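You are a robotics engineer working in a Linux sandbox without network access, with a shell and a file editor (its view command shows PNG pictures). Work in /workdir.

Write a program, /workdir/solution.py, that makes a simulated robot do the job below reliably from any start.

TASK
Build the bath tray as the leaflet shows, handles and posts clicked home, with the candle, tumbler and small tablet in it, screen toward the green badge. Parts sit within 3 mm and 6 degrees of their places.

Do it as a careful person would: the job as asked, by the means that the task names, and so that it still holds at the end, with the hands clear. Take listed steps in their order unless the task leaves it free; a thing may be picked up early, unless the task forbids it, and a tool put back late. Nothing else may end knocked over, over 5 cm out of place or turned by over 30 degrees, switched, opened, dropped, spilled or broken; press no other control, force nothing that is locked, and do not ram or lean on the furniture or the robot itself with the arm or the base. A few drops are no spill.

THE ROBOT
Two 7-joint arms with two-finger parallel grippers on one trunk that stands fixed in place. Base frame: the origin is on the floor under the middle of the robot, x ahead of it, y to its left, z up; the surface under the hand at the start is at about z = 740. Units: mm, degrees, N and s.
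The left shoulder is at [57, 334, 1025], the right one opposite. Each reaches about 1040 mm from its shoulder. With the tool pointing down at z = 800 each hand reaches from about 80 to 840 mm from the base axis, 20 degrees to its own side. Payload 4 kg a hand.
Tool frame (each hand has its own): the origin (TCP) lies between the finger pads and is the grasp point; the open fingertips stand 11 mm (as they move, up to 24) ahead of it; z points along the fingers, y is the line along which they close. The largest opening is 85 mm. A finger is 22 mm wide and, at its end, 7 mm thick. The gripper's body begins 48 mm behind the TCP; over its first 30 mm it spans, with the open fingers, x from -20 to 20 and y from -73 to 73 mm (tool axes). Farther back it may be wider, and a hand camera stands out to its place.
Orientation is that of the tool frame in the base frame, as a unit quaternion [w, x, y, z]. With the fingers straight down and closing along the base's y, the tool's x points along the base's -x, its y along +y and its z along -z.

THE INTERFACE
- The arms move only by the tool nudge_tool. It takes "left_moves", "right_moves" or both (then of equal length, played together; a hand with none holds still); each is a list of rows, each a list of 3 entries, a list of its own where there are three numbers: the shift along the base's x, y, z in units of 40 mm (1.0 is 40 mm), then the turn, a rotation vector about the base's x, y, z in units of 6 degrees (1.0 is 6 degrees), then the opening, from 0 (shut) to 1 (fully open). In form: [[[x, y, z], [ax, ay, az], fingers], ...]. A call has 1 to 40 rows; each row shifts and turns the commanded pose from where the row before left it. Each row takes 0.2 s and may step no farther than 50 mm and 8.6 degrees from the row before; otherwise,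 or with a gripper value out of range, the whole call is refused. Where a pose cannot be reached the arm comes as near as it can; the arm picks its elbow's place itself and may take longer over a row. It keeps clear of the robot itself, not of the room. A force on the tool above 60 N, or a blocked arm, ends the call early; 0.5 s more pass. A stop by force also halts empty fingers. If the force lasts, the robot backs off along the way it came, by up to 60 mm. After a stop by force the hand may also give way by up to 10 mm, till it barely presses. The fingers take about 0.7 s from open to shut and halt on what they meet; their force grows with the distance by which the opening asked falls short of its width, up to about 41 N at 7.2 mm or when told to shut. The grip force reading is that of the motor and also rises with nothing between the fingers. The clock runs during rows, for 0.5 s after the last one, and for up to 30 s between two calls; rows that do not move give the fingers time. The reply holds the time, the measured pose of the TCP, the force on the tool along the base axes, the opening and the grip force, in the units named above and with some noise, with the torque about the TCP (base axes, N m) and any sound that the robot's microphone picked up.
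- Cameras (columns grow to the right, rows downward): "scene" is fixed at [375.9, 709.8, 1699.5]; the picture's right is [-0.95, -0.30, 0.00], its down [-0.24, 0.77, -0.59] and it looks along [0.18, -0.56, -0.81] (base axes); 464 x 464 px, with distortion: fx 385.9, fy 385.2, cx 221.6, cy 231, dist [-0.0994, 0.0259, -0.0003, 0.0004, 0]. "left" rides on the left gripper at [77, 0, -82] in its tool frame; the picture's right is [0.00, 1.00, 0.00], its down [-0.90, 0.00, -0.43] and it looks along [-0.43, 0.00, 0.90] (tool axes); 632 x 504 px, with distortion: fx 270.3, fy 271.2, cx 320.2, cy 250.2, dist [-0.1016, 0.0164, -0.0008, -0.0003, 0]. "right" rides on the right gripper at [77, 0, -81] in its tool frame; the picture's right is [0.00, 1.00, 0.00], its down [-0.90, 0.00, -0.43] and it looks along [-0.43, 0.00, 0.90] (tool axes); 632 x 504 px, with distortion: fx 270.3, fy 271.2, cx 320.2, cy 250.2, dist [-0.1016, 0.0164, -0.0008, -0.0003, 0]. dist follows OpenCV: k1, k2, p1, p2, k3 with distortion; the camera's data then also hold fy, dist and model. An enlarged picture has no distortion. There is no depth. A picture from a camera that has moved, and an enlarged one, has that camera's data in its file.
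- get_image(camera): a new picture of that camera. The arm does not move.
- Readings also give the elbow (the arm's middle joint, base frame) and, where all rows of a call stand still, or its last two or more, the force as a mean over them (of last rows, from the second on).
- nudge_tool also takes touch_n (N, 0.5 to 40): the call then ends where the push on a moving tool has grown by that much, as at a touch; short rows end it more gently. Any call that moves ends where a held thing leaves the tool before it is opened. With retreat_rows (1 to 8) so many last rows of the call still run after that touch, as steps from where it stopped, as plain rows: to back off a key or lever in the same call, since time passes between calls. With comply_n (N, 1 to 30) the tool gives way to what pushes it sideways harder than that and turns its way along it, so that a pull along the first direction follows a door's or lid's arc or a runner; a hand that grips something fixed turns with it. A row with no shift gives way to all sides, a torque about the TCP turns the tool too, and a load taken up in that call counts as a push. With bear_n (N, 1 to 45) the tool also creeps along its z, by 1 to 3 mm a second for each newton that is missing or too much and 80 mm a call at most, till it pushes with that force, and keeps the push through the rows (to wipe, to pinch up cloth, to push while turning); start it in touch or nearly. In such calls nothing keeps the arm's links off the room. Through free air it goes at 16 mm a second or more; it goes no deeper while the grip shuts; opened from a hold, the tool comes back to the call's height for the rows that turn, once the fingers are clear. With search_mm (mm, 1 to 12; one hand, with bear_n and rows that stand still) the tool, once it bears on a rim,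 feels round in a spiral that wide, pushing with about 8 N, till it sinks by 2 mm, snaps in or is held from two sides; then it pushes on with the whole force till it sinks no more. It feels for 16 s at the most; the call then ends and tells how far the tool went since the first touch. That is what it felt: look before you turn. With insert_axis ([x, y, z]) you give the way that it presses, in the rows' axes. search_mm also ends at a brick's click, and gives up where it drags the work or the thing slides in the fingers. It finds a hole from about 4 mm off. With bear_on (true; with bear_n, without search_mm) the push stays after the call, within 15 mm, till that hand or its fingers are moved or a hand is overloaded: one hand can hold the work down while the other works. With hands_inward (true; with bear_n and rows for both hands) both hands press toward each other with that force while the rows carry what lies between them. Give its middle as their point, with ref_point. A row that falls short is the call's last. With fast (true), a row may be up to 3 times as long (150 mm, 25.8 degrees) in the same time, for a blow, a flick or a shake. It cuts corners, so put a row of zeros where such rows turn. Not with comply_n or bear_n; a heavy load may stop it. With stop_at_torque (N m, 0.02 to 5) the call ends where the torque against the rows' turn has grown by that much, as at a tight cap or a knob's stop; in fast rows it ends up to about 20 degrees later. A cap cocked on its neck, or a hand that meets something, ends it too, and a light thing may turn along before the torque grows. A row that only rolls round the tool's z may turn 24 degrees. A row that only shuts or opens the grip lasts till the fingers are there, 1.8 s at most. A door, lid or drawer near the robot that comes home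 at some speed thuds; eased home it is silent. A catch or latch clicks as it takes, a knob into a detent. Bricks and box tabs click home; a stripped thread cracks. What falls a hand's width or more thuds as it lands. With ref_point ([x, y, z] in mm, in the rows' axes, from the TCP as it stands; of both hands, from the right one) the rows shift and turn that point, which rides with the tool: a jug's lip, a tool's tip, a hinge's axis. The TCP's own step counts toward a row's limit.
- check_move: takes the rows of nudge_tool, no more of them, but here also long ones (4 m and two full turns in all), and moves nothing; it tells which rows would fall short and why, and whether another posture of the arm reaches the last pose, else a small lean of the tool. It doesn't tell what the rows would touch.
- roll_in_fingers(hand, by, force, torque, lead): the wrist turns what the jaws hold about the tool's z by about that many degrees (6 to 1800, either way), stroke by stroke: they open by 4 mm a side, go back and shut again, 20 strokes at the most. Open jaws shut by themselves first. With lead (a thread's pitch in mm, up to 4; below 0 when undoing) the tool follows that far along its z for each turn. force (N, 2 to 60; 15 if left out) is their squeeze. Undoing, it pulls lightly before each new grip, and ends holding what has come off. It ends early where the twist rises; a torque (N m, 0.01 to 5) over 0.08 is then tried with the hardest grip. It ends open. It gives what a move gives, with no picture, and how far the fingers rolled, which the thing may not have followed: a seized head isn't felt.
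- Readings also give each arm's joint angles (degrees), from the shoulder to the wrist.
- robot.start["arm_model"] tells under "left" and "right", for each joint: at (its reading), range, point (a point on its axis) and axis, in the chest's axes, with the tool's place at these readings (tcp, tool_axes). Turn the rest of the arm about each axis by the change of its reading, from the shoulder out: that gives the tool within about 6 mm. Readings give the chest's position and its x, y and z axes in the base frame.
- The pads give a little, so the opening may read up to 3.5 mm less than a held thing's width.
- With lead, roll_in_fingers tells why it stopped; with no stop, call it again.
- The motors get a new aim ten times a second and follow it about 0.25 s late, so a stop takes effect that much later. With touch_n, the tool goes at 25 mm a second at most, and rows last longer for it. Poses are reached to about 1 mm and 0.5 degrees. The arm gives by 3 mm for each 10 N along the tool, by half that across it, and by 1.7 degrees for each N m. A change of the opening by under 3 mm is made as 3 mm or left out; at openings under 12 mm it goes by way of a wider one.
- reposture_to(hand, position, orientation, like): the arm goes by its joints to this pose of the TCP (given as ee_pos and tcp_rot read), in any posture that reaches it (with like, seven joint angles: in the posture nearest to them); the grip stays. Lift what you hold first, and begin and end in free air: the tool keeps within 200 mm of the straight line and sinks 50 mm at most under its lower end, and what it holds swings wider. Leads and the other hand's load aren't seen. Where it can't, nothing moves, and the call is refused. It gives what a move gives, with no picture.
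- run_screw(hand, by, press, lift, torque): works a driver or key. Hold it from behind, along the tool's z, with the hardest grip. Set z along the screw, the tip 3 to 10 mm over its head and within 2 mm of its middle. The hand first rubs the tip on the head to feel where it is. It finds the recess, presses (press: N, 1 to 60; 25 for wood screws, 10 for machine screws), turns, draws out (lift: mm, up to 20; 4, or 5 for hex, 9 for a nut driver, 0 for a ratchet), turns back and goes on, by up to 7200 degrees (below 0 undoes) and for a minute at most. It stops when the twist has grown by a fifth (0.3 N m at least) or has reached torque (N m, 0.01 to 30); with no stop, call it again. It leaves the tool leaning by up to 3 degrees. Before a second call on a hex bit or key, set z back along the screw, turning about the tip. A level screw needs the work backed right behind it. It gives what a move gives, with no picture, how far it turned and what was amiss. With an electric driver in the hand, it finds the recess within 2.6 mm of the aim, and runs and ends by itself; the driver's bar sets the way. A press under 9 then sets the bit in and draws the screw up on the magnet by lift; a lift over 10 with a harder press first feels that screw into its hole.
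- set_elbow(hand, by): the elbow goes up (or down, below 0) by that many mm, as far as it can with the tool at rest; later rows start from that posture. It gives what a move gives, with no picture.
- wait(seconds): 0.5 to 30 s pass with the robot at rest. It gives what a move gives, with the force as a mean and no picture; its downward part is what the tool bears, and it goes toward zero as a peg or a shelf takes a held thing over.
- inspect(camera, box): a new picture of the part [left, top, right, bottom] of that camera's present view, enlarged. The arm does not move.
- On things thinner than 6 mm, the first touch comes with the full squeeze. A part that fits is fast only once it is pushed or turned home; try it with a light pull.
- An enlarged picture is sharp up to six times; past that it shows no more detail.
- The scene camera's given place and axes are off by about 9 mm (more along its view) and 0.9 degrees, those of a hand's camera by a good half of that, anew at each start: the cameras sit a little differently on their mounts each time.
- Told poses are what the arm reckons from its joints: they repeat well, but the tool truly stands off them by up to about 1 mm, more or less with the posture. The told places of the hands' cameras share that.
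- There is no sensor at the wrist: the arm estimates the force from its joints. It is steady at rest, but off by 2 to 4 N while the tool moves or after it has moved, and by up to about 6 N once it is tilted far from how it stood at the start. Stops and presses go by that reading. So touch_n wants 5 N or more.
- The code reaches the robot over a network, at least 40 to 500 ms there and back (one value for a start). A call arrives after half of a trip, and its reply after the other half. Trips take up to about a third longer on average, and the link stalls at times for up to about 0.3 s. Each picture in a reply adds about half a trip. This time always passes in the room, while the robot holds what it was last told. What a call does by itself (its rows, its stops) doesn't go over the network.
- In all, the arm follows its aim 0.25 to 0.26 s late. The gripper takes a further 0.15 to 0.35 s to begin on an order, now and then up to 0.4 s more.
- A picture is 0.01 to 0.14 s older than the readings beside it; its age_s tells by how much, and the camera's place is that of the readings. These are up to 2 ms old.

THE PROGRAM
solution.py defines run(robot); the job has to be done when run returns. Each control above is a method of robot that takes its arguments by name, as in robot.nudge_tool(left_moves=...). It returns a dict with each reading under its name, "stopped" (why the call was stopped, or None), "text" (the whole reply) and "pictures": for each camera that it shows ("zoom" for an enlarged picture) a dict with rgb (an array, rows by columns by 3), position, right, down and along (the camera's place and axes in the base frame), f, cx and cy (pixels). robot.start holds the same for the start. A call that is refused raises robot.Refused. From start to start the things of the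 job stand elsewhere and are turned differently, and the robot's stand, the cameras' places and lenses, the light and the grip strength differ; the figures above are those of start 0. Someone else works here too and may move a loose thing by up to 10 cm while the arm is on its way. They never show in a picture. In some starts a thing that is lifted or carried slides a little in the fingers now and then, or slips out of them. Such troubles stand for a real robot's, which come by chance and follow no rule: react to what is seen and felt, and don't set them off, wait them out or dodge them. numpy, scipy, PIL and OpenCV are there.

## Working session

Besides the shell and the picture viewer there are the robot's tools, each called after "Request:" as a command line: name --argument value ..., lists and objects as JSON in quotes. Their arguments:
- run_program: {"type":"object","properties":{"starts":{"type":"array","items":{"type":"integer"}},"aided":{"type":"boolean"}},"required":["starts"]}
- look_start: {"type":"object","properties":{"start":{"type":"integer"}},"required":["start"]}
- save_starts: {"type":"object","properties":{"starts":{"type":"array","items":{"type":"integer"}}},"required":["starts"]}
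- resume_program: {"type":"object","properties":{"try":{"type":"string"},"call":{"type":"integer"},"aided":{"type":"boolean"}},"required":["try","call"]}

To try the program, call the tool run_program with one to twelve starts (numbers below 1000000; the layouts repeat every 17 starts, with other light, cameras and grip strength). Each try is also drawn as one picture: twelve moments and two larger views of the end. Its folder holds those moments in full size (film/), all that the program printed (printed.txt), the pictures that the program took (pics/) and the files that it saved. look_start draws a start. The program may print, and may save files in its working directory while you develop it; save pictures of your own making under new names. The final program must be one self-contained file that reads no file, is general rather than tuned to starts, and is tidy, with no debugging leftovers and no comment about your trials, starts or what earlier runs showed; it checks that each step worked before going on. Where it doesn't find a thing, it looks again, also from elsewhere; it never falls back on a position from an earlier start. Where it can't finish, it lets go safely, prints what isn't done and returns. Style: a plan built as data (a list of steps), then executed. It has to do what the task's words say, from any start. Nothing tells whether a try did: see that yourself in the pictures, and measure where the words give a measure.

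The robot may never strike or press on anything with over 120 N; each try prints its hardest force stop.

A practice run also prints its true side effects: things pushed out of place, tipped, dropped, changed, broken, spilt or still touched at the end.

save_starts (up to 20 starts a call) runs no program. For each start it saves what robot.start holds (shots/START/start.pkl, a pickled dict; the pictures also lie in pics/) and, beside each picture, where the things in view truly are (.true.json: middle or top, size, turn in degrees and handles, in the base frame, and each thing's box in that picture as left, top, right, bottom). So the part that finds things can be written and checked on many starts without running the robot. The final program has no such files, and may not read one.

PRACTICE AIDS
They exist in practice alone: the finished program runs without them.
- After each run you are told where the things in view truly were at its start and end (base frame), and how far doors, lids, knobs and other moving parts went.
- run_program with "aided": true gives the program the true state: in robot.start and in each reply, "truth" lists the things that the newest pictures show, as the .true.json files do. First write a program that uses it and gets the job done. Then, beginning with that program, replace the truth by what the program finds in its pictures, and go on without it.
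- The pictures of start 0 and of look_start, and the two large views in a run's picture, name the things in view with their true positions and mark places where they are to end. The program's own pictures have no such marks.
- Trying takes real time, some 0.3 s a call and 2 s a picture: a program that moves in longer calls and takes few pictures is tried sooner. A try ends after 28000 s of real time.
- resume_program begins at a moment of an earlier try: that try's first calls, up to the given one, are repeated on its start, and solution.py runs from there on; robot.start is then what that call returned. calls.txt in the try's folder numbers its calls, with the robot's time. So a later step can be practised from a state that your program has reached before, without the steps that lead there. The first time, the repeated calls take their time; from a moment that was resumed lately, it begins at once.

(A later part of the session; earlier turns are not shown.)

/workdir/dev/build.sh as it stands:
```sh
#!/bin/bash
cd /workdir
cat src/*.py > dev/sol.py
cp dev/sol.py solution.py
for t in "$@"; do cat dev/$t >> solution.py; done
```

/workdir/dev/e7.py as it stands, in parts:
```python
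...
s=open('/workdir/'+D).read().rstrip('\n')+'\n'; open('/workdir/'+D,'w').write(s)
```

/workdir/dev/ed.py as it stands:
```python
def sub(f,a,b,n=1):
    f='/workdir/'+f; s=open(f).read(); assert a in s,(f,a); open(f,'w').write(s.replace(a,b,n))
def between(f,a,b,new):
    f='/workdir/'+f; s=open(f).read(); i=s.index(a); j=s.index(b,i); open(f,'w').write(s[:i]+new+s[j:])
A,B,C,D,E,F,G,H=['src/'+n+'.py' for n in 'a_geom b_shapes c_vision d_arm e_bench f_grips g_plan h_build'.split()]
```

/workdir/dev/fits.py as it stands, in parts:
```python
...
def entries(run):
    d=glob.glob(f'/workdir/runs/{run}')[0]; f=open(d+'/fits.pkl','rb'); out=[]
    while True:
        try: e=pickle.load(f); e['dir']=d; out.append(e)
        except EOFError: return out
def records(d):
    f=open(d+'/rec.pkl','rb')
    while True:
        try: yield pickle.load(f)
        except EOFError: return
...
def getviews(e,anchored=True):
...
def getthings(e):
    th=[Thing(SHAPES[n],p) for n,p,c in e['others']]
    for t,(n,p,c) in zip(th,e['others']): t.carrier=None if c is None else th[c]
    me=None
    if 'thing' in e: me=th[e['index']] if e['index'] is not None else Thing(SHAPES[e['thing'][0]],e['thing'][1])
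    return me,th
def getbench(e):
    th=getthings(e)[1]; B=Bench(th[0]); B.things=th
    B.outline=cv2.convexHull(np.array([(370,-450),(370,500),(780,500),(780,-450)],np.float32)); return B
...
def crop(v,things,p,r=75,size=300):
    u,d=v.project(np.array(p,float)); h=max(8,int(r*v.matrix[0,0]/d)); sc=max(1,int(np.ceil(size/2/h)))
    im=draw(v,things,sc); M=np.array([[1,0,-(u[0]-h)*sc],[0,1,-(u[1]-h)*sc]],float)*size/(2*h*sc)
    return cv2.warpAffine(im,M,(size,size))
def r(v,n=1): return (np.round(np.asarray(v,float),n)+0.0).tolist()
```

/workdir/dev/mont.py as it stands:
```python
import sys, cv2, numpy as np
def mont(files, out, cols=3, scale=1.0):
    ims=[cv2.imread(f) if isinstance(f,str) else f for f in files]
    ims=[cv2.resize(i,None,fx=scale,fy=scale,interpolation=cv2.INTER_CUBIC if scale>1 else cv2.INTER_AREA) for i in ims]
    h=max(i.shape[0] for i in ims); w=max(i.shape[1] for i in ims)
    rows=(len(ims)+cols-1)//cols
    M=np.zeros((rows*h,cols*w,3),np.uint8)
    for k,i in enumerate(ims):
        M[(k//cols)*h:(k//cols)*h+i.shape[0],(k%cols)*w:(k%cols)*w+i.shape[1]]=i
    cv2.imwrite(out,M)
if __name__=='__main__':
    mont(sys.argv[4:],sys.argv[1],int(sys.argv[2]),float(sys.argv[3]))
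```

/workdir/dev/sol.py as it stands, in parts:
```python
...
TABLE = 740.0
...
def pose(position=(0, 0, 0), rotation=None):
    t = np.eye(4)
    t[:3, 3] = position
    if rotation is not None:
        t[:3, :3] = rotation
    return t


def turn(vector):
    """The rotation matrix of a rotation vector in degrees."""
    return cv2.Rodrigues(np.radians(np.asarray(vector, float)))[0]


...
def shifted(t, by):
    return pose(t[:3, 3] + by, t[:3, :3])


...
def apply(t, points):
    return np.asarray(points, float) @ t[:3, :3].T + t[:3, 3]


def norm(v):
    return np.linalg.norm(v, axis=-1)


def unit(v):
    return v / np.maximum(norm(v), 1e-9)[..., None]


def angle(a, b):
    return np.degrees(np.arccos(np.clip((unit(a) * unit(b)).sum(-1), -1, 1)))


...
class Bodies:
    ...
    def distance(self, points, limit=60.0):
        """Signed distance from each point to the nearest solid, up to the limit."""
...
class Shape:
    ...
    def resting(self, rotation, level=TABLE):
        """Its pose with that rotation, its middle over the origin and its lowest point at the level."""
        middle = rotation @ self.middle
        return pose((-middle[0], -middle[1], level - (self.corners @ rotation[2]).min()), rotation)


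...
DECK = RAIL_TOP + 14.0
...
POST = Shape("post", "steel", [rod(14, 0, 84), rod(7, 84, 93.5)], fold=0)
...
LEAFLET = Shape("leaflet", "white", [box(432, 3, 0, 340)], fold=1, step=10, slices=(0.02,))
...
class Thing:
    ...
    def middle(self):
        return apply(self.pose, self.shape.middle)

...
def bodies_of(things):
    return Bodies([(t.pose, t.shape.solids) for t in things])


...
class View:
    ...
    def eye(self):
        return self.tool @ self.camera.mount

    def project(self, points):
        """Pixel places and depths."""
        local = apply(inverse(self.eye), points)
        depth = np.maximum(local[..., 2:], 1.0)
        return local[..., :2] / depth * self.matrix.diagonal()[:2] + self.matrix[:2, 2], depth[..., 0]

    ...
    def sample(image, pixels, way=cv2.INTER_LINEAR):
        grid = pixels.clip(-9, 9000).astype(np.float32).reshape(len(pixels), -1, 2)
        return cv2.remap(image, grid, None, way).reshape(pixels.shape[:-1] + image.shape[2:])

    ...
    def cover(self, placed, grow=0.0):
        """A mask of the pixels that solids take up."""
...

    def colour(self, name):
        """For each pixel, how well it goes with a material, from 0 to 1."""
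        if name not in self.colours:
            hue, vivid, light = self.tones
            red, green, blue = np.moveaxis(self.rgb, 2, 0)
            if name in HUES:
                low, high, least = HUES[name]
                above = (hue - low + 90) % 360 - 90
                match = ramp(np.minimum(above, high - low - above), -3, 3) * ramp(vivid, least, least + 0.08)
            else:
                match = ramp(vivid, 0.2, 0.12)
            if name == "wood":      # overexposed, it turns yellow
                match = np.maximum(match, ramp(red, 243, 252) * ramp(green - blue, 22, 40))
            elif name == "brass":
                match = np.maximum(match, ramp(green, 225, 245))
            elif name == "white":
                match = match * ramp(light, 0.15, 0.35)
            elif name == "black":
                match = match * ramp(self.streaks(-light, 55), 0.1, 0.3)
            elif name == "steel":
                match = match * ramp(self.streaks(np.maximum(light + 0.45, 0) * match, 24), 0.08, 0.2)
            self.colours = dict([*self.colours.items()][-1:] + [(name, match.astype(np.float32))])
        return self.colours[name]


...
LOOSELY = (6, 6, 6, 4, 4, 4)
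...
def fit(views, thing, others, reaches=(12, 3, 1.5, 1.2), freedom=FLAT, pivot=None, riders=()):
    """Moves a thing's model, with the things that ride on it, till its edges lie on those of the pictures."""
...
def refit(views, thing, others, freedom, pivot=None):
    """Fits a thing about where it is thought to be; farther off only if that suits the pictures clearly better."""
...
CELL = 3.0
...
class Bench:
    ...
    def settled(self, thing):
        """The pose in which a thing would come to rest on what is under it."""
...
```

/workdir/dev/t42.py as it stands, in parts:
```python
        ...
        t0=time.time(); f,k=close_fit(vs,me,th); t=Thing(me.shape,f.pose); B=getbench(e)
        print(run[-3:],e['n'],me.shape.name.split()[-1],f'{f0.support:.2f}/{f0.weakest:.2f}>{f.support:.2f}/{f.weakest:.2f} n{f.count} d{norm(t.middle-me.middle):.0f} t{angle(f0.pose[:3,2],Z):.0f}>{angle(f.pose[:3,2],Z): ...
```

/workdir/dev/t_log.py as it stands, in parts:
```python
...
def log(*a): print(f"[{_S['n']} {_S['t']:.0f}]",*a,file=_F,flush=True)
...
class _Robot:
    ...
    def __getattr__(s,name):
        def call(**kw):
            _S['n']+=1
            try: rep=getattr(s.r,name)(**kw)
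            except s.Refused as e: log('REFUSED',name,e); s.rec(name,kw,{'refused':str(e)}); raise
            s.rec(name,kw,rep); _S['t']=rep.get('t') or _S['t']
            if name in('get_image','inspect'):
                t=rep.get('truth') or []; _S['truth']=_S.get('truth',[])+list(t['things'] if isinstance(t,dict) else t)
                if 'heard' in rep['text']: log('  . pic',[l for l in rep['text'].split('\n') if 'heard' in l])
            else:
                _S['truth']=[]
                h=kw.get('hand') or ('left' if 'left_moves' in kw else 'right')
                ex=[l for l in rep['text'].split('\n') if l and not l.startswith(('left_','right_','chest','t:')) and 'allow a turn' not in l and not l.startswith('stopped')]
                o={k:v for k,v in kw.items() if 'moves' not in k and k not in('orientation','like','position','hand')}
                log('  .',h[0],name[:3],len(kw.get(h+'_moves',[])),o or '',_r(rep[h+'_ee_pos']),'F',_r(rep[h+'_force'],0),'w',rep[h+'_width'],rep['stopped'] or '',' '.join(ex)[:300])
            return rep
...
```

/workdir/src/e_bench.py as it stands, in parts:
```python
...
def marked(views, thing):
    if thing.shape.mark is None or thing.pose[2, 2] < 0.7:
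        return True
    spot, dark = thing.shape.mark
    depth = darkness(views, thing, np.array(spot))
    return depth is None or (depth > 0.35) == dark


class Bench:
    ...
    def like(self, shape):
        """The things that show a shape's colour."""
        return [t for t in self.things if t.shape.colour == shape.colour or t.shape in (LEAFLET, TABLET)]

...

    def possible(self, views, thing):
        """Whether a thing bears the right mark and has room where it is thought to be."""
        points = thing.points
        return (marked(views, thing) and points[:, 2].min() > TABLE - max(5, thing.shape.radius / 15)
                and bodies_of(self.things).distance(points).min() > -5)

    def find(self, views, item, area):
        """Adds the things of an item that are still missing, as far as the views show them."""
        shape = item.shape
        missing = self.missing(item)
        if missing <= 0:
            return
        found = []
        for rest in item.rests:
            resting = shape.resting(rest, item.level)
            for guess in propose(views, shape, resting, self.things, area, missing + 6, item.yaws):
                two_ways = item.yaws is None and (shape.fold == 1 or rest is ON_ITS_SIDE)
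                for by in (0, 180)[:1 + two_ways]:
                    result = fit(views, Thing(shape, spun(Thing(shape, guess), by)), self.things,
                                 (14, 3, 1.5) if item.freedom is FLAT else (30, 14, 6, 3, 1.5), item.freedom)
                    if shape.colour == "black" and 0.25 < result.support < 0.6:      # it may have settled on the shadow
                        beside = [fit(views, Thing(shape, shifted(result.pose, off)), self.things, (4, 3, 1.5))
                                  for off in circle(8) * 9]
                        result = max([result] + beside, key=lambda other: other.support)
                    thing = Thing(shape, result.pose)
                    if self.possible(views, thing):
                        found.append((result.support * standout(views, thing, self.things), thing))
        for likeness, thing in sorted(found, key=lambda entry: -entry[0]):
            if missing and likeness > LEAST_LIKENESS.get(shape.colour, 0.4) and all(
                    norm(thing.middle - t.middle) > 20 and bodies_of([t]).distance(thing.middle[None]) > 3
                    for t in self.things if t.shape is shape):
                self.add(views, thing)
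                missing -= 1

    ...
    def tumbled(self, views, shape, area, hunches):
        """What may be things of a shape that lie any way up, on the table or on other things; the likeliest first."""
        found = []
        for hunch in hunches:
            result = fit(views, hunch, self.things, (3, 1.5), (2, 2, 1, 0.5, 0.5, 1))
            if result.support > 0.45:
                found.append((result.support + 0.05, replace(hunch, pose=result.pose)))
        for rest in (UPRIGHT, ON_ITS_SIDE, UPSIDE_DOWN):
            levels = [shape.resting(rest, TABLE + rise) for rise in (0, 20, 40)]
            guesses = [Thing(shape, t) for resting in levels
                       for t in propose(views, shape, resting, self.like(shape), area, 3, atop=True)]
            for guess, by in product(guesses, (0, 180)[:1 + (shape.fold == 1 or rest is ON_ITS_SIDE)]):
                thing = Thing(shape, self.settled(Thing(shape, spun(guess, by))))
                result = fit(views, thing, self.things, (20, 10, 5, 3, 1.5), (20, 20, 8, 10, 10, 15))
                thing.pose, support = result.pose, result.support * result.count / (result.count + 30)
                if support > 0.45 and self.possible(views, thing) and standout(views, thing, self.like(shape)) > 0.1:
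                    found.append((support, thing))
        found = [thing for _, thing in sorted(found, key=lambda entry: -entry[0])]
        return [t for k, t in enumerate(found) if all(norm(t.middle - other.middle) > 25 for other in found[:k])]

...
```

Request:
run_program --starts '[301,303,308,310]' --aided true

```text
start 301: the program ran to its end; ended at 849 s after 449 calls; force stops 0; side effects: none; picture: runs/026_start301/film.png
truly, at the start (base frame, mm): bath tray frame middle [543.0, 130.0, 759.0], turned -90.0 degrees; peg slat middle [461.0, 604.0, 751.0], turned 10.0 degrees; plain slat middle [481.0, -258.0, 747.0], turned 1.0 degrees; socket slat middle [588.0, 552.0, 755.0], turned -4.0 degrees; plain slat middle [362.0, 636.0, 747.0], turned 1.0 degrees; socket slat middle [556.0, -263.0, 755.0], turned 0.0 degrees; plain slat middle [717.0, 630.0, 747.0], turned 51.0 degrees; peg slat middle [397.0, -236.0, 751.0], turned -2.0 degrees; back bar middle [825.0, -213.0, 747.0], turned 153.0 degrees; grooved ledge middle [642.0, -296.0, 750.0], turned -87.0 degrees; votive dish middle [370.0, 197.0, 753.0], turned 54.0 degrees; tumbler holder middle [365.0, 84.0, 754.0], turned 46.0 degrees; votive candle middle [677.0, 286.0, 763.0], turned 111.0 degrees; tumbler middle [717.0, 415.0, 784.0], turned 115.0 degrees; small tablet middle [701.0, -31.0, 814.0], turned -93.0 degrees; tray handle middle [362.0, 359.0, 757.0], turned -16.0 degrees
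truly, at the end (base frame, mm): bath tray frame middle [543.0, 130.0, 759.0], turned -90.0 degrees; peg slat middle [541.0, 328.0, 779.0], turned -89.0 degrees; plain slat middle [544.0, -2.0, 775.0], turned -89.0 degrees; socket slat middle [543.0, 197.0, 783.0], turned -90.0 degrees; plain slat middle [542.0, 262.0, 775.0], turned -90.0 degrees; socket slat middle [544.0, 65.0, 783.0], turned -90.0 degrees; plain slat middle [543.0, 130.0, 775.0], turned 90.0 degrees; peg slat middle [545.0, -68.0, 779.0], turned -89.0 degrees; back bar middle [825.0, -213.0, 747.0], turned 153.0 degrees; grooved ledge middle [642.0, -296.0, 750.0], turned -87.0 degrees; votive dish middle [370.0, 197.0, 753.0], turned 54.0 degrees; tumbler holder middle [365.0, 84.0, 754.0], turned 46.0 degrees; votive candle middle [677.0, 286.0, 763.0], turned 111.0 degrees; tumbler middle [717.0, 415.0, 784.0], turned 115.0 degrees; small tablet middle [701.0, -31.0, 814.0], turned -93.0 degrees; tray handle middle [362.0, 359.0, 757.0], turned -16.0 degrees
GAVE UP post (right): it is nowhere to be seen
The bath tray is built.

start 303: the program ran to its end; ended at 718 s after 342 calls; force stops 0; side effects: none; picture: runs/026_start303/film.png
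truly, at the start (base frame, mm): bath tray frame middle [508.0, 41.0, 759.0], turned -90.0 degrees; peg slat middle [434.0, 503.0, 751.0], turned -13.0 degrees; plain slat middle [399.0, -370.0, 747.0], turned -19.0 degrees; socket slat middle [546.0, 481.0, 755.0], turned 2.0 degrees; plain slat middle [335.0, 458.0, 747.0], turned -6.0 degrees; socket slat middle [498.0, -378.0, 755.0], turned -5.0 degrees; plain slat middle [665.0, 491.0, 747.0], turned 174.0 degrees; peg slat middle [304.0, -176.0, 751.0], turned -176.0 degrees; back bar middle [786.0, -332.0, 747.0], turned 130.0 degrees; grooved ledge middle [579.0, -395.0, 750.0], turned -87.0 degrees; votive dish middle [340.0, 125.0, 753.0], turned 157.0 degrees; tumbler holder middle [335.0, 6.0, 754.0], turned -102.0 degrees; votive candle middle [655.0, 254.0, 763.0], turned -52.0 degrees; tumbler middle [748.0, 249.0, 784.0], turned 88.0 degrees; small tablet middle [664.0, -122.0, 814.0], turned -105.0 degrees; tray handle middle [349.0, 263.0, 751.0], turned -49.0 degrees
truly, at the end (base frame, mm): bath tray frame middle [508.0, 41.0, 759.0], turned -90.0 degrees; peg slat middle [507.0, 239.0, 779.0], turned -90.0 degrees; plain slat middle [509.0, -91.0, 775.0], turned -90.0 degrees; socket slat middle [508.0, 108.0, 783.0], turned -90.0 degrees; plain slat middle [508.0, 41.0, 775.0], turned -90.0 degrees; socket slat middle [508.0, -24.0, 783.0], turned -90.0 degrees; plain slat middle [507.0, 173.0, 775.0], turned 90.0 degrees; peg slat middle [509.0, -157.0, 779.0], turned -90.0 degrees; back bar middle [786.0, -332.0, 747.0], turned 130.0 degrees; grooved ledge middle [579.0, -395.0, 750.0], turned -87.0 degrees; votive dish middle [340.0, 125.0, 753.0], turned 157.0 degrees; tumbler holder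 middle [335.0, 6.0, 754.0], turned -102.0 degrees; votive candle middle [655.0, 254.0, 763.0], turned -52.0 degrees; tumbler middle [748.0, 249.0, 784.0], turned 88.0 degrees; small tablet middle [664.0, -122.0, 814.0], turned -105.0 degrees; tray handle middle [349.0, 263.0, 751.0], turned -49.0 degrees
GAVE UP post (right): no grip suits it as it lies
The bath tray is built.

start 308: the program ran to its end; ended at 1191 s after 554 calls; force stops 0; side effects: none; picture: runs/026_start308/film.png
truly, at the start (base frame, mm): bath tray frame middle [564.0, 27.0, 759.0], turned -90.0 degrees; peg slat middle [466.0, 486.0, 751.0], turned -5.0 degrees; plain slat middle [466.0, -369.0, 747.0], turned 2.0 degrees; socket slat middle [561.0, 476.0, 755.0], turned 1.0 degrees; plain slat middle [387.0, 408.0, 747.0], turned -8.0 degrees; socket slat middle [543.0, -356.0, 755.0], turned 1.0 degrees; plain slat middle [630.0, 453.0, 747.0], turned -4.0 degrees; peg slat middle [371.0, -351.0, 751.0], turned 9.0 degrees; back bar middle [865.0, -307.0, 747.0], turned -165.0 degrees; grooved ledge middle [633.0, -361.0, 750.0], turned -89.0 degrees; votive dish middle [407.0, 95.0, 753.0], turned 66.0 degrees; tumbler holder middle [410.0, -38.0, 754.0], turned 173.0 degrees; votive candle middle [759.0, 186.0, 763.0], turned 101.0 degrees; tumbler middle [790.0, 419.0, 784.0], turned 179.0 degrees; small tablet middle [743.0, -110.0, 814.0], turned -99.0 degrees; tray handle middle [396.0, 238.0, 751.0], turned -146.0 degrees
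truly, at the end (base frame, mm): bath tray frame middle [564.0, 28.0, 759.0], turned -90.0 degrees; peg slat middle [564.0, 226.0, 779.0], turned -90.0 degrees; plain slat middle [564.0, -104.0, 775.0], turned 90.0 degrees; socket slat middle [564.0, 94.0, 783.0], turned -90.0 degrees; plain slat middle [564.0, 28.0, 775.0], turned -90.0 degrees; socket slat middle [563.0, -38.0, 783.0], turned -90.0 degrees; plain slat middle [564.0, 160.0, 775.0], turned -90.0 degrees; peg slat middle [564.0, -170.0, 779.0], turned 90.0 degrees; back bar middle [865.0, -307.0, 747.0], turned -165.0 degrees; grooved ledge middle [633.0, -361.0, 750.0], turned -89.0 degrees; votive dish middle [407.0, 95.0, 753.0], turned 66.0 degrees; tumbler holder middle [410.0, -38.0, 754.0], turned 173.0 degrees; votive candle middle [759.0, 186.0, 763.0], turned 101.0 degrees; tumbler middle [790.0, 419.0, 784.0], turned 179.0 degrees; small tablet middle [743.0, -110.0, 814.0], turned -99.0 degrees; tray handle middle [396.0, 238.0, 751.0], turned -146.0 degrees
GAVE UP post (right): it slipped out of the fingers
The bath tray is built.

start 310: the program ran to its end; ended at 1040 s after 571 calls; force stops 0; side effects: none; picture: runs/026_start310/film.png
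truly, at the start (base frame, mm): bath tray frame middle [500.0, 14.0, 759.0], turned -93.0 degrees; peg slat middle [424.0, 418.0, 751.0], turned 6.0 degrees; plain slat middle [411.0, -416.0, 747.0], turned -6.0 degrees; socket slat middle [531.0, 434.0, 755.0], turned 4.0 degrees; plain slat middle [342.0, 451.0, 747.0], turned -7.0 degrees; socket slat middle [511.0, -405.0, 755.0], turned -13.0 degrees; plain slat middle [645.0, 465.0, 747.0], turned 6.0 degrees; peg slat middle [325.0, -367.0, 751.0], turned 175.0 degrees; back bar middle [718.0, -495.0, 747.0], turned -70.0 degrees; grooved ledge middle [817.0, -318.0, 750.0], turned -83.0 degrees; votive dish middle [351.0, 83.0, 753.0], turned 123.0 degrees; tumbler holder middle [319.0, -55.0, 754.0], turned 155.0 degrees; votive candle middle [700.0, 329.0, 763.0], turned -153.0 degrees; tumbler middle [685.0, 194.0, 784.0], turned -131.0 degrees; small tablet middle [698.0, -181.0, 814.0], turned -95.0 degrees; tray handle middle [339.0, 193.0, 751.0], turned -4.0 degrees
truly, at the end (base frame, mm): bath tray frame middle [501.0, 14.0, 759.0], turned -93.0 degrees; peg slat middle [510.0, 212.0, 779.0], turned -93.0 degrees; plain slat middle [494.0, -118.0, 775.0], turned 87.0 degrees; socket slat middle [504.0, 81.0, 783.0], turned -93.0 degrees; plain slat middle [500.0, 15.0, 775.0], turned -93.0 degrees; socket slat middle [497.0, -51.0, 783.0], turned -93.0 degrees; plain slat middle [507.0, 146.0, 775.0], turned -93.0 degrees; peg slat middle [491.0, -183.0, 779.0], turned -93.0 degrees; back bar middle [718.0, -495.0, 747.0], turned -70.0 degrees; grooved ledge middle [817.0, -318.0, 750.0], turned -83.0 degrees; votive dish middle [351.0, 83.0, 753.0], turned 123.0 degrees; tumbler holder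 middle [319.0, -55.0, 754.0], turned 155.0 degrees; votive candle middle [700.0, 329.0, 763.0], turned -153.0 degrees; tumbler middle [685.0, 194.0, 784.0], turned -131.0 degrees; small tablet middle [698.0, -181.0, 814.0], turned -95.0 degrees; tray handle middle [339.0, 193.0, 751.0], turned -4.0 degrees
GAVE UP post (left): the fingers did not close on it
The bath tray is built.
```

```bash
cd /workdir; dev/build.sh; for s in 301 303 308 310; do echo "== $s"; sed -n '/DEVDROP/,$p' runs/026_start$s/log.txt | grep -E "DEVDROP|EXAMINED|PICK|TROUBLE|GAVE|PUSH|HAND_OVER|PRESS|SET_DOWN" | sed 's/, /,/g; s/\.0//g; s/ flip.*//; s/ tip 0//; s/ cost.*//; s/EXAMINED post/EX/; s/TROUBLE/T/; s/ post at//' | cut -c1-75 | head -34 | tr '\n' ';'; echo; done
```

```text
== 301
[236 362] DEVDROP post;[239 365] T insert it slipped out of the fingers;[265 421] EX DROPPED [563,168,790] tilt 91;[319 546] EX DROPPED [266,731,759] tilt 86;[347 608] EX DROPPED [563,168,790] tilt 92;[367 659] EX DROPPED [563,95,779] tilt 90;[380 686] EX DROPPED [486,-556,786] tilt 179;[413 760] EX DROPPED [252,326,755] tilt 88;[448 844] T attempt Traceback (most recent call last):;[448 844] GAVE UP post (right): it is nowhere to be seen;
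== 303
[215 403] DEVDROP post;[218 407] T insert it slipped out of the fingers;[233 441] EX kept [603,79,772] tilt 59;[233 441] PICK left [603,79,772] site (0,0,20) tilt 3 gap 10;[239 461] HAND_OVER ;[269 510] PRESS ;[281 529] PICK left [683,39,794] site (0,0,66) tilt 0 gap 10;[289 547] DEVDROP post;[292 552] T insert it slipped out of the fingers;[329 652] EX DROPPED [266,386,786] tilt 17;[341 684] EX kept [486,142,751] tilt 90;[341 684] PUSH ;[341 684] T push no grip suits it as it lies;[341 684] PUSH ;[341 684] T push no grip suits it as it lies;[341 684] PUSH ;[341 684] T push no grip suits it as it lies;[341 684] PUSH ;[341 684] T push no grip suits it as it lies;[341 684] PUSH ;[341 684] T push no grip suits it as it lies;[341 684] PUSH ;[341 684] T push no grip suits it as it lies;[341 684] PUSH ;[341 684] T push no grip suits it as it lies;[341 684] GAVE UP post (right): no grip suits it as it lies;
== 308
[203 336] DEVDROP post;[206 340] T insert it slipped out of the fingers;[226 380] EX DROPPED [864,321,797] tilt 139;[238 410] EX DROPPED [587,95,897] tilt 0;[268 473] EX DROPPED [865,338,837] tilt 134;[281 502] EX DROPPED [588,96,898] tilt 0;[302 547] EX DROPPED [542,-662,749] tilt 96;[309 569] EX DROPPED [265,-315,747] tilt 85;[309 569] PICK right [715,38,794] site (0,0,66) tilt 15 gap 10;[334 601] PRESS ;[359 651] EX DROPPED [267,628,764] tilt 86;[387 712] EX kept [691,-4,748] tilt 90;[387 712] PICK right [691,-4,748] site (0,0,66) tilt 15 gap 10;[395 737] T pick the fingers did not close on it;[429 815] EX kept [693,-2,749] tilt 90;[429 815] PICK right [693,-2,749] site (0,0,66) tilt 15 gap 6.5;[436 838] T pick the fingers did not close on it;[448 863] EX kept [695,0,749] tilt 90;[448 863] PICK right [695,0,749] site (0,0,66) tilt 10 gap 4;[455 884] T pick the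 fingers did not close on it;[469 911] EX kept [696,1,748] tilt 90;[469 911] PICK right [696,1,748] site (0,0,66) tilt 18 gap 2.5;[475 938] SET_DOWN ;[475 938] DEVDROP post;[478 944] T set_down it slipped out of the fingers;[493 976] EX kept [672,-6,749] tilt 89;[493 976] PICK left [672,-6,749] site (0,0,66) tilt 17 gap 2.5;[500 1003] T pick it slipped out of the fingers;[512 1030] EX kept [671,-6,747] tilt 90;[512 1030] PUSH ;[529 1085] EX kept [673,-22,748] tilt 89;[529 1085] PUSH ;[547 1148] EX kept [671,10,749] tilt 90;[547 1148] PUSH ;
== 310
[210 332] DEVDROP post;[213 337] T insert it slipped out of the fingers;[248 412] EX kept [834,-33,858] tilt 128;[248 412] PICK right [834,-33,858] site (0,0,20) tilt 37 gap 10;[250 421] T pick things are no longer where they were;[262 437] EX kept [833,-32,858] tilt 128;[262 437] PICK right [833,-32,858] site (0,0,20) tilt 37 gap 10;[264 446] T pick things are no longer where they were;[276 463] EX kept [833,-32,858] tilt 128;[276 463] PICK right [833,-32,858] site (0,0,20) tilt 38 gap 10;[278 471] T pick things are no longer where they were;[290 488] EX kept [841,-33,867] tilt 129;[290 488] PICK right [841,-33,867] site (0,0,20) tilt 63 gap 10;[294 501] T pick things are no longer where they were;[306 518] EX kept [841,-33,867] tilt 129;[306 518] PICK right [841,-33,867] site (0,0,20) tilt 63 gap 10;[308 528] T pick things are no longer where they were;[320 544] EX kept [841,-33,867] tilt 129;[320 544] PICK right [841,-33,867] site (0,0,20) tilt 43 gap 10;[322 552] T pick things are no longer where they were;[334 570] EX kept [841,-33,867] tilt 129;[334 570] PICK right [841,-33,867] site (0,0,20) tilt 44 gap 10;[341 590] T pick the fingers did not close on it;[341 590] GAVE UP post (left): the fingers did not close on it;[359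 620] EX kept [864,-36,886] tilt 60;[359 620] PICK left [696,-10,794] site (0,0,66) tilt 15 gap 10;[367 636] DEVDROP post;[370 640] T insert it slipped out of the fingers;[384 672] EX kept [644,-102,748] tilt 90;[384 672] PICK right [864,-36,886] site (0,0,20) tilt 34 gap 10;[386 679] T pick things are no longer where they were;[398 694] EX kept [863,-36,891] tilt 58;[398 694] PICK right [863,-36,891] site (0,0,20) tilt 32 gap 10;[405 708] T pick the fingers did not close on it;
```

```bash
cd /workdir && awk -F'[][ ]' '$2>=388 && $2<=395 || $2>=472 && $2<=475 || $2>=497 && $2<=500' runs/026_start308/log.txt | grep -E "  \. |fit" | sed 's/, /,/g; s/\.0\b//g' | cut -c1-120; grep -E "^\[(265|347|367) " runs/026_start301/log.txt | grep "fit exam" | sed 's/, /,/g' | cut -c1-110; cat dev/t41.py | head -20
```

```text
[388 722]   . l nud 19  [481.2,498.1,1041.4] F [1,1,1] w 85.1  
[389 728]   . r nud 23  [694,-30,819.9] F [0,-1,-1] w 34  
[390 728]   fit confirm post 1 sup 0.95 n 72 weak 0.92 d [-0.5,-0.4,-0] r [-0,-0,-0] at [690.7,-4.3,748.3]
[391 730]   . r nud 1  [696,-27.9,806.7] F [-0,-1,1] w 34  
[392 732]   . r nud 8 {'touch_n': 10} [701.7,-20.3,770.6] F [0,-1,-0] w 34  
[393 734]   . r nud 5  [701.3,-21.1,775.5] F [1,-1,-1] w 6.3 stopped in row 3 (right hand): the held thing left the tool
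[394 735]   . r nud 3  [701.2,-20.9,775.3] F [1,-1,-0] w 34  
[395 737]   . r nud 5  [693.3,-31,824] F [2,-2,0] w 34  
[472 933]   . r nud 1  [691.3,-8.7,804.7] F [-0,-1,1] w 18.9  
[473 935]   . r nud 8 {'touch_n': 10} [701.8,-10.5,769.5] F [0,-2,0] w 18.9  
[474 937]   . r nud 5  [701.8,-10.5,769.9] F [0,-2,0] w 14.1  
[475 938]   . r nud 3  [701.5,-10.4,793.8] F [0,-1,0] w 14.1  
[497 998]   . l nud 1  [678.4,-7.1,809.1] F [0,1,2] w 18.9  
[498 1000]   . l nud 8 {'touch_n': 10} [675.4,-17.8,773.9] F [0,-0,1] w 18.9  
[499 1002]   . l nud 5  [676.5,-17.3,778.6] F [0,1,1] w 10.7 stopped in row 4 (left hand): the held thing left the tool;
[500 1003]   . l nud 3  [676.4,-17.5,803.4] F [-0,0,-0] w 5.2  
[265 421]   fit examine post 3 sup 0.53 n 197 weak 0.45 d [-1.0,1.0,-11.2] r [0.0,-0.8,1.2] at [562.1,169.3,77
[347 608]   fit examine post 3 sup 0.41 n 265 weak 0.24 d [0.7,-0.3,1.9] r [0.0,-0.9,1.6] at [563.9,168.2,792.
[367 659]   fit examine post 3 sup 0.56 n 286 weak 0.40 d [-0.6,-0.7,4.7] r [0.0,-0.1,0.1] at [562.7,94.1,783.
from fits import *
rows=[]
for a in sys.argv[1:]:
    run,n=a.split(':'); e=[e for e in entries(run) if e['n']==int(n) and e['who']!='stock'][-1]
    vs=getviews(e); me,th=getthings(e); t=Thing(me.shape,e['result']); f=refit(vs,me,th,*e['args']); print(a,e['who'],r([f.support,f.weakest,f.count],2))
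    rows.append(np.hstack([crop(v,[t],t.middle,r=me.shape.radius*1.35,size=230) for v in (vs*3)[:3]]))
if len(rows)%2: rows.append(rows[0]*0)
cv2.imwrite('m.png',np.vstack([np.hstack(rows[k:k+2]) for k in range(0,len(rows),2)]))
```

```bash
cd /workdir/dev && python t41.py 026_start301:265 026_start308:387 026_start310:248 026_start301:367
```

```text
026_start301:265 examine [0.53, 0.45, 197.0]
026_start308:387 examine [0.96, 0.85, 213.0]
026_start310:248 examine [0.63, 0.54, 98.0]
026_start301:367 examine [0.56, 0.4, 286.0]
```

View /workdir/dev/m.png

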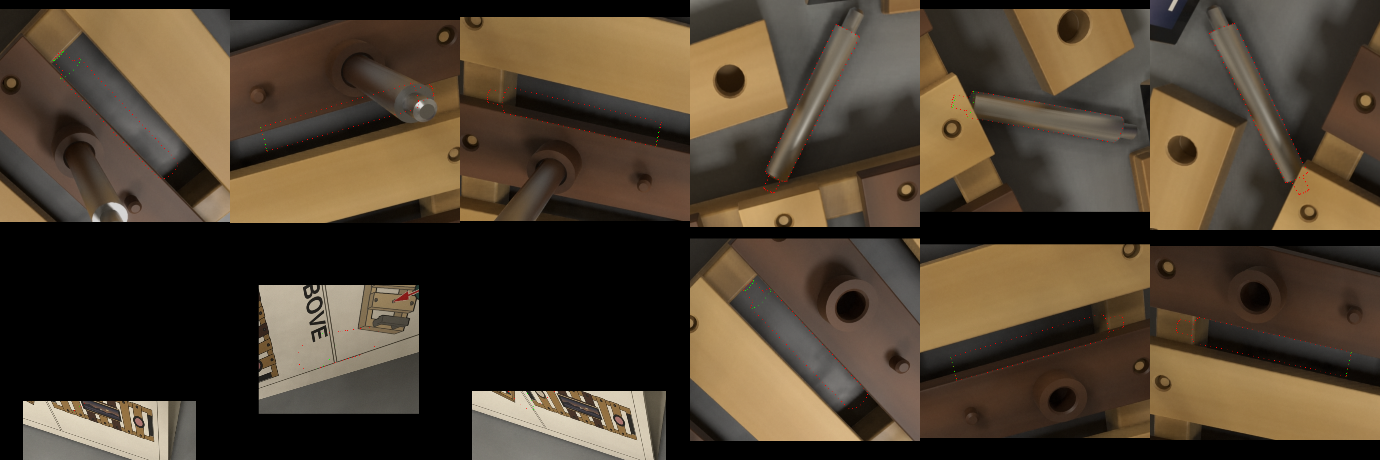

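```bash
cd /workdir/dev && cat > t46.py <<'EOF'
from fits import *
for run in sys.argv[1:]:
    seen=[]
    for k,(name,kw,rep) in enumerate(records('/workdir/runs/'+run)):
        t=rep.get('truth') or []; t=t['things'] if isinstance(t,dict) else t
        for x in t:
            if x['name'].endswith('post') and 'centre' in x and all(norm(np.array(x['centre'])-s[1])>6 for s in seen): seen.append((k,np.array(x['centre']),x.get('tilt')))
    print(run[-3:],' '.join(f'{k}:{c.astype(int).tolist()}t{t}'.replace(' ','') for k,c,t in seen))
EOF
python t46.py 026_start301 026_start303 026_start308 026_start310 022_start277 022_start281 022_start284; sed -n '/DEVDROP/,$p' ../runs/026_start301/log.txt | head -4 | sed 's/, /,/g' | cut -c1-110
```

```text
301 
303 59:[674,97,794]t0 215:[673,94,819]t0 216:[673,94,898]t0 217:[603,77,770]t59 239:[603,77,794]t59 240:[638,170,832]t30 254:[532,110,866]t1 257:[532,109,854]t0 261:[532,108,847]t0 262:[533,108,831]t0
308 
310 
277 93:[699,277,794]t0 1062:[565,224,830]t0
281 366:[695,-13,794]t0 627:[702,-41,794]t43 1213:[430,18,747]t90
284 
[236 362] DEVDROP post
[237 363]   . l nud 2  [682.3,147.5,910.2] F [-0.0,-1.0,-1.0] w 14.0  
[238 364]   . l nud 3  [613.9,97.7,910.0] F [1.0,0.0,-1.0] w 19.6  
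[239 365]   . l nud 1  [614.2,97.2,909.7] F [-0.0,-1.0,-1.0] w 5.6  
```

```bash
cd /workdir/dev && cat > t47.py <<'EOF'
from fits import *
run,n=sys.argv[1],int(sys.argv[2]); p=[float(x) for x in sys.argv[3:6]]; R=float(sys.argv[6])
e=[e for e in entries(run) if e['who']=='stock' and e['n']>=n][0]; vs=getviews(e); print(e['n'],len(vs))
cv2.imwrite('m.png',np.hstack([crop(v,[],p,r=R,size=460) for v in vs]))
EOF
python t47.py 026_start301 239 560 70 760 210
```

```text
245 3
```

View /workdir/dev/m.png

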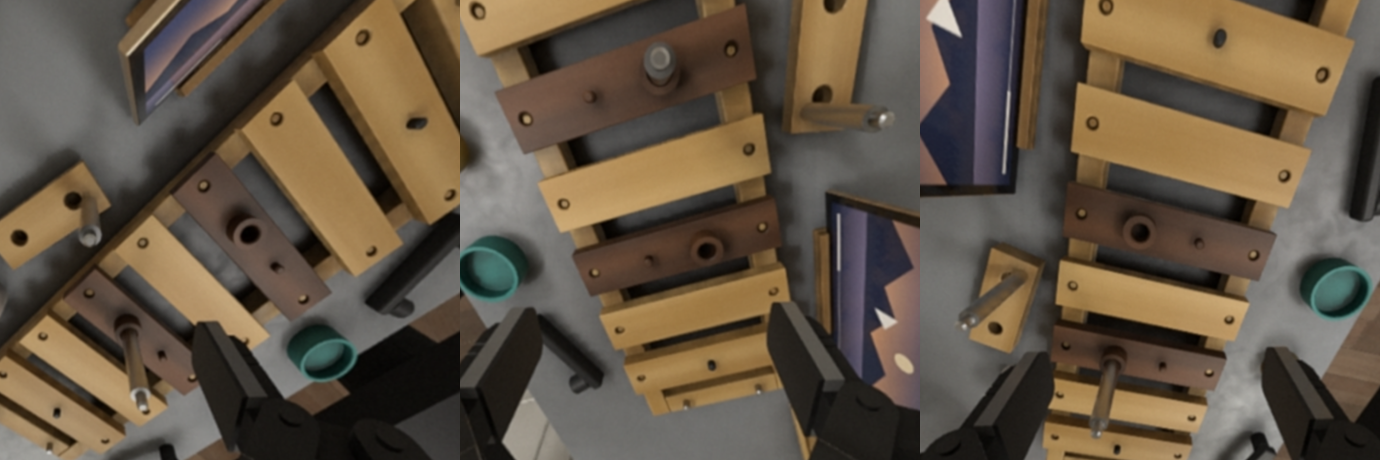

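```bash
cd /workdir/dev && cat > e10.py <<'EOF'
from ed import *
if 'something to rest on' not in open('/workdir/'+E).read():
    between(E,'    def possible(','    def find(','''    def possible(self, views, thing):
        """Whether a thing bears the right mark, and has room and something to rest on where it is thought to be."""
        points = thing.points
        height = points[:, 2].min() - TABLE
        props = bodies_of(t for t in self.things if t.shape is not LEAFLET)
        return (marked(views, thing) and height > -max(5, thing.shape.radius / 15)
                and bodies_of(self.things).distance(points).min() > -5 and min(height, *props.distance(points)) < 15)

''')
    sub(E,'''            result = fit(views, hunch, self.things, (3, 1.5), (2, 2, 1, 0.5, 0.5, 1))
            if result.support > 0.45:
                found.append((result.support + 0.05, replace(hunch, pose=result.pose)))
''','''            result = refit(views, hunch, self.things, LOOSELY)
            if result.support > 0.45:
                found.append((result.support + 0.05, Thing(shape, result.pose)))
        count = 10 if shape.colour == "steel" else 3      # each gap between two slats may pass for a steel rod
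''')
    sub(E,'self.like(shape), area, 3, atop=True)]','self.like(shape), area, count, atop=True)]')
EOF
grep -n "hunch" ../src/e_bench.py ../src/h_build.py | cut -c1-140; cat > t48.py <<'EOF'
from fits import *
import time
for a in sys.argv[1:]:
    run,ns=a.split(':')
    es=entries(run)
    for n in map(int,ns.split(',')):
        e=[e for e in es if e['who']=='stock' and e['n']>=n][0]; vs=getviews(e); B=getbench(e); t0=time.time()
        org=getthings([x for x in es if x['who']=='confirm' and x['n']<n and x['thing'][0]=='post'][-1])[0]
        out=[]
        for t in B.tumbled(vs,POST,e['area'],[org])[:4]:
            f=fit(vs,t,B.things,(1.5,),np.ones(6)*.1); out.append(f"{t.middle.round().astype(int).tolist()}t{angle(t.pose[:3,2],Z):.0f}s{f.support:.2f}n{f.count}".replace(' ',''))
        print(run[-3:],e['n'],*out,f'{time.time()-t0:.0f}s',flush=True)
EOF
A="026_start301:239 026_start303:218,292 026_start308:206 026_start310:213,370"; python t48.py $A; python e10.py; cd ..; dev/build.sh; cd dev; echo; python t48.py $A
```

```text
../src/e_bench.py:132:    def tumbled(self, views, shape, area, hunches):
../src/e_bench.py:135:        for hunch in hunches:
../src/e_bench.py:136:            result = fit(views, hunch, self.things, (3, 1.5), (2, 2, 1, 0.5, 0.5, 1))
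../src/e_bench.py:138:                found.append((result.support + 0.05, replace(hunch, pose=result.pose)))
301 245 2s
303 225 [610,81,766]t121s0.76n272 2s
303 298 2s
308 214 2s
310 219 2s
310 376 [645,-103,751]t90s0.68n278 2s

301 245 [670,141,803]t2s0.68n271 5s
303 225 [610,81,766]t121s0.76n272 [560,71,781]t87s0.53n237 5s
303 298 5s
308 214 4s
310 219 4s
310 376 [645,-103,751]t90s0.68n278 [661,-87,783]t11s0.52n299 5s
```

```bash
cd /workdir/dev; cat > t49.py <<'EOF'
from fits import *
rows=[]
for run,n,p,R in (('026_start308',206,(670,10,750),130),('026_start310',213,(620,40,750),200)):
    e=[e for e in entries(run) if e['who']=='stock' and e['n']>=n][0]; vs=getviews(e)
    ims=[crop(v,[],p,r=R,size=300) for v in vs]
    v=vs[0]; c=v.colour('steel'); v.rgb=np.dstack([c*255]*3); ims.append(crop(v,[],p,r=R,size=300))
    rows.append(np.hstack(ims))
cv2.imwrite('m.png',np.vstack(rows))
EOF
python t49.py && echo ok
```

```text
ok
```

View /workdir/dev/m.png

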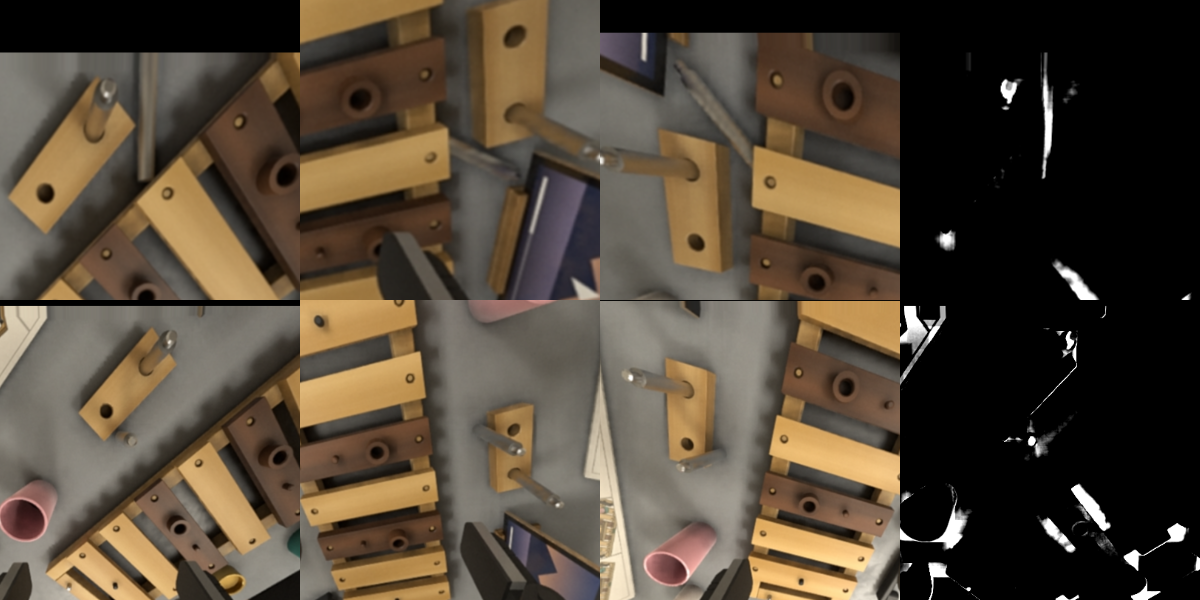

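```bash
cd /workdir/dev && cat > e11.py <<'EOF'
from ed import *
s=open('/workdir/'+C).read()
if 'def propose_rods' in s: s=s[:s.index('def propose_rods')]
s+='''def propose_rods(views, shape, known, area, count):
    """Poses at which both sides of a rod, standing or lying, would fall on edges that no known thing explains."""
    radius, _, half = shape.solids[0].half
    ground = np.stack(np.meshgrid(*(np.arange(*span, CELL) for span in area), [0.0], indexing="ij"), -1)[:, :, 0]
    rests = [shape.resting(np.eye(3), TABLE + 20)] + [shape.resting(turn(Z * yaw) @ turn(X * 90), TABLE + rise)
                                                      for yaw in range(0, 180, 6) for rise in (0, DECK)]
    scores = np.zeros((len(rests),) + ground.shape[:2])
    for view in views:
        grain = view.grain(known)
        for score, rest in zip(scores, rests):
            middle, axis = ground + apply(rest, Z * half), rest[:3, 2] * half * 0.8
            out, sides = radius * unit(np.cross(axis, view.eye[:3, 3] - middle)), []
            for side in (middle - out, middle + out):
                a, b = view.project(side - axis)[0], view.project(side + axis)[0]
                u, v = np.moveaxis(unit(b - a), -1, 0)
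                along = np.mean([view.sample(grain, pixels) for pixels in np.linspace(a, b, 9)], axis=0)
                sides.append(along[..., 0] * (v * v - u * u) - along[..., 1] * 2 * u * v)
            score += np.minimum(*sides).clip(0)
    proposals = []
    for _ in range(count):
        k, i, j = np.unravel_index(scores.argmax(), scores.shape)
        proposals.append(shifted(rests[k], ground[i, j]))
        scores[:, norm(ground - ground[i, j]) < 24] = 0
    return proposals


'''
open('/workdir/'+C,'w').write(s)
if 'def grain' not in s:
    sub(C,'''    def colour(self, name):''','''    def grain(self, known):
        """For each pixel, how clearly and (as a doubled angle) which way an edge runs; known outlines left out."""
        right, down = (cv2.Sobel(np.log(self.rgb + 8), -1, *order) for order in ((1, 0), (0, 1)))
        grain = np.dstack([(right * right - down * down).sum(2), 2 * (right * down).sum(2)])
        grain /= norm(grain)[..., None] + 0.05
        grain[self.free == 0] = 0
        for placed in ([(thing.pose, thing.shape.solids)] for thing in known):
            grain[self.cover(placed, 2) > self.cover(placed, -2)] = 0
        return cv2.blur(grain, (3, 3))

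    def colour(self, name):''')
EOF
python e11.py; ./build.sh; cat > t50.py <<'EOF'
from fits import *
import time
for run,n in (('026_start301',239),('026_start303',218),('026_start303',292),('026_start308',206),('026_start310',213),('026_start310',370)):
    e=[e for e in entries(run) if e['who']=='stock' and e['n']>=n][0]; vs=getviews(e); B=getbench(e); t0=time.time()
    ps=propose_rods(vs,POST,B.things,e['area'],8); t1=time.time()-t0; out=[]
    for k,p in enumerate(ps):
        t=Thing(POST,B.settled(Thing(POST,p))); best=None
        for reach in ((20,10,5,3,1.5),(5,3,1.5)):
            f=fit(vs,t,B.things,reach,(20,20,8,10,10,15))
            if f.support>0.5: out.append(f"#{k}r{reach[0]}{apply(f.pose,POST.middle).round().astype(int).tolist()}t{angle(f.pose[:3,2],Z):.0f}s{f.support:.2f}{'' if B.possible(vs,Thing(POST,f.pose)) else 'X'}".replace(' ',''))
    print(run[-3:],e['n'],f'{t1:.0f}s top',r(apply(ps[0],POST.middle),0),*out,flush=True)
EOF
python t50.py
```

```text
301 245 2s top [692.0, -32.0, 747.0] #0r20[690,-38,810]t90s0.62 #0r5[690,-36,810]t90s0.61 #1r20[694,14,807]t96s0.63 #1r5[692,-1,810]t90s0.52 #3r20[685,-38,766]t90s0.59 #3r5[676,-53,760]t89s0.87 #4r20[694,23,808]t94s0.65 #4r5[693,23,810]t90s0.57 #6r20[678,-15,760]t90s0.68
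303 225 2s top [614.0, 168.0, 747.0] #0r20[597,183,734]t84s0.53X #2r20[587,121,750]t91s0.91X #3r5[807,110,749]t91s0.65 #6r20[807,93,749]t90s0.65 #6r5[807,92,749]t90s0.54 #7r20[790,167,757]t89s0.52 #7r5[808,169,750]t89s0.59
303 298 2s top [646.0, -99.0, 747.0] #0r20[645,-90,762]t91s0.74 #0r5[643,-100,763]t93s0.69 #1r20[636,-127,763]t90s0.71 #1r5[636,-126,764]t94s0.66 #2r20[655,-64,758]t97s0.69 #2r5[650,-71,767]t89s0.58 #3r20[630,-150,762]t90s0.68 #3r5[631,-146,764]t94s0.67 #4r20[551,-62,779]t92s0.59 #5r20[652,-137,802]t97s0.68 #7r20[513,-71,760]t90s0.56
308 214 2s top [699.0, -10.0, 747.0] #0r20[696,-8,748]t89s0.58 #0r5[701,-12,748]t88s0.56 #4r20[605,12,780]t90s0.62X #6r20[659,172,753]t86s0.51
310 219 2s top [608.0, -17.0, 747.0]
310 376 2s top [651.0, -99.0, 747.0] #0r20[653,-97,751]t90s0.59 #0r5[653,-97,751]t90s0.60 #1r20[653,-97,751]t90s0.59 #2r20[691,-135,772]t89s0.80 #2r5[686,-157,778]t90s0.62
```

```bash
cd /workdir/dev && cat > e12.py <<'EOF'
from ed import *
s=open('/workdir/'+C).read()
if 'def propose_rods' in s:
    open('/workdir/'+C,'w').write(s[:s.index('def propose_rods')])
    between(C,'    def grain(','    def colour(','')
EOF
python e12.py; ./build.sh; cat > t51.py <<'EOF'
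from fits import *
for run,n in (('026_start301',239),('026_start303',218),('026_start303',292),('026_start308',206),('026_start310',213),('026_start310',370)):
    es=entries(run); e=[e for e in es if e['who']=='stock' and e['n']>=n][0]; vs=getviews(e); B=getbench(e)
    org=getthings([x for x in es if x['who']=='confirm' and x['n']<n and x['thing'][0]=='post'][-1])[0]
    rep=[x for x in records(e['dir'])][n]; last=np.array(rep[2][('left' if 'left_moves' in rep[1] else 'right')+'_ee_pos'])
    way=(last-org.middle)*(1,1,0); out=[]
    for s in np.linspace(0,1,6):
        f=refit(vs,Thing(POST,shifted(org.pose,way*s)),B.things,LOOSELY)
        out.append((f"{apply(f.pose,POST.middle).round().astype(int).tolist()}t{angle(f.pose[:3,2],Z):.0f}{'' if B.possible(vs,Thing(POST,f.pose)) else 'X'}" if f.support>0.45 else '').replace(' ','')+f"s{f.support:.2f}")
    print(run[-3:],e['n'],r(org.middle,0),round(norm(way)),*out,flush=True)
EOF
python t51.py
```

```text
301 245 [684.0, 148.0, 794.0] 86 [670,141,803]t2Xs0.67 [671,141,811]t0s0.79 [671,141,811]t0s0.78 s0.36 s0.40 s0.33
303 225 [674.0, 99.0, 794.0] 87 s0.26 s0.25 s0.35 s0.39 [599,76,778]t4Xs0.46 s0.43
303 298 [683.0, 36.0, 794.0] 163 s0.22 s0.34 s0.31 s0.37 [565,-10,802]t5Xs0.45 s0.43
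308 214 [713.0, 97.0, 794.0] 125 s0.25 s0.28 s0.25 s0.19 s0.40 s0.30
310 219 [696.0, 49.0, 794.0] 106 s0.28 [660,56,788]t0s0.79 [660,56,788]t0s0.79 [660,56,788]t0s0.80 s0.31 s0.32
310 376 [696.0, -10.0, 794.0] 92 s0.31 s0.31 s0.25 s0.20 s0.28 s0.31
```

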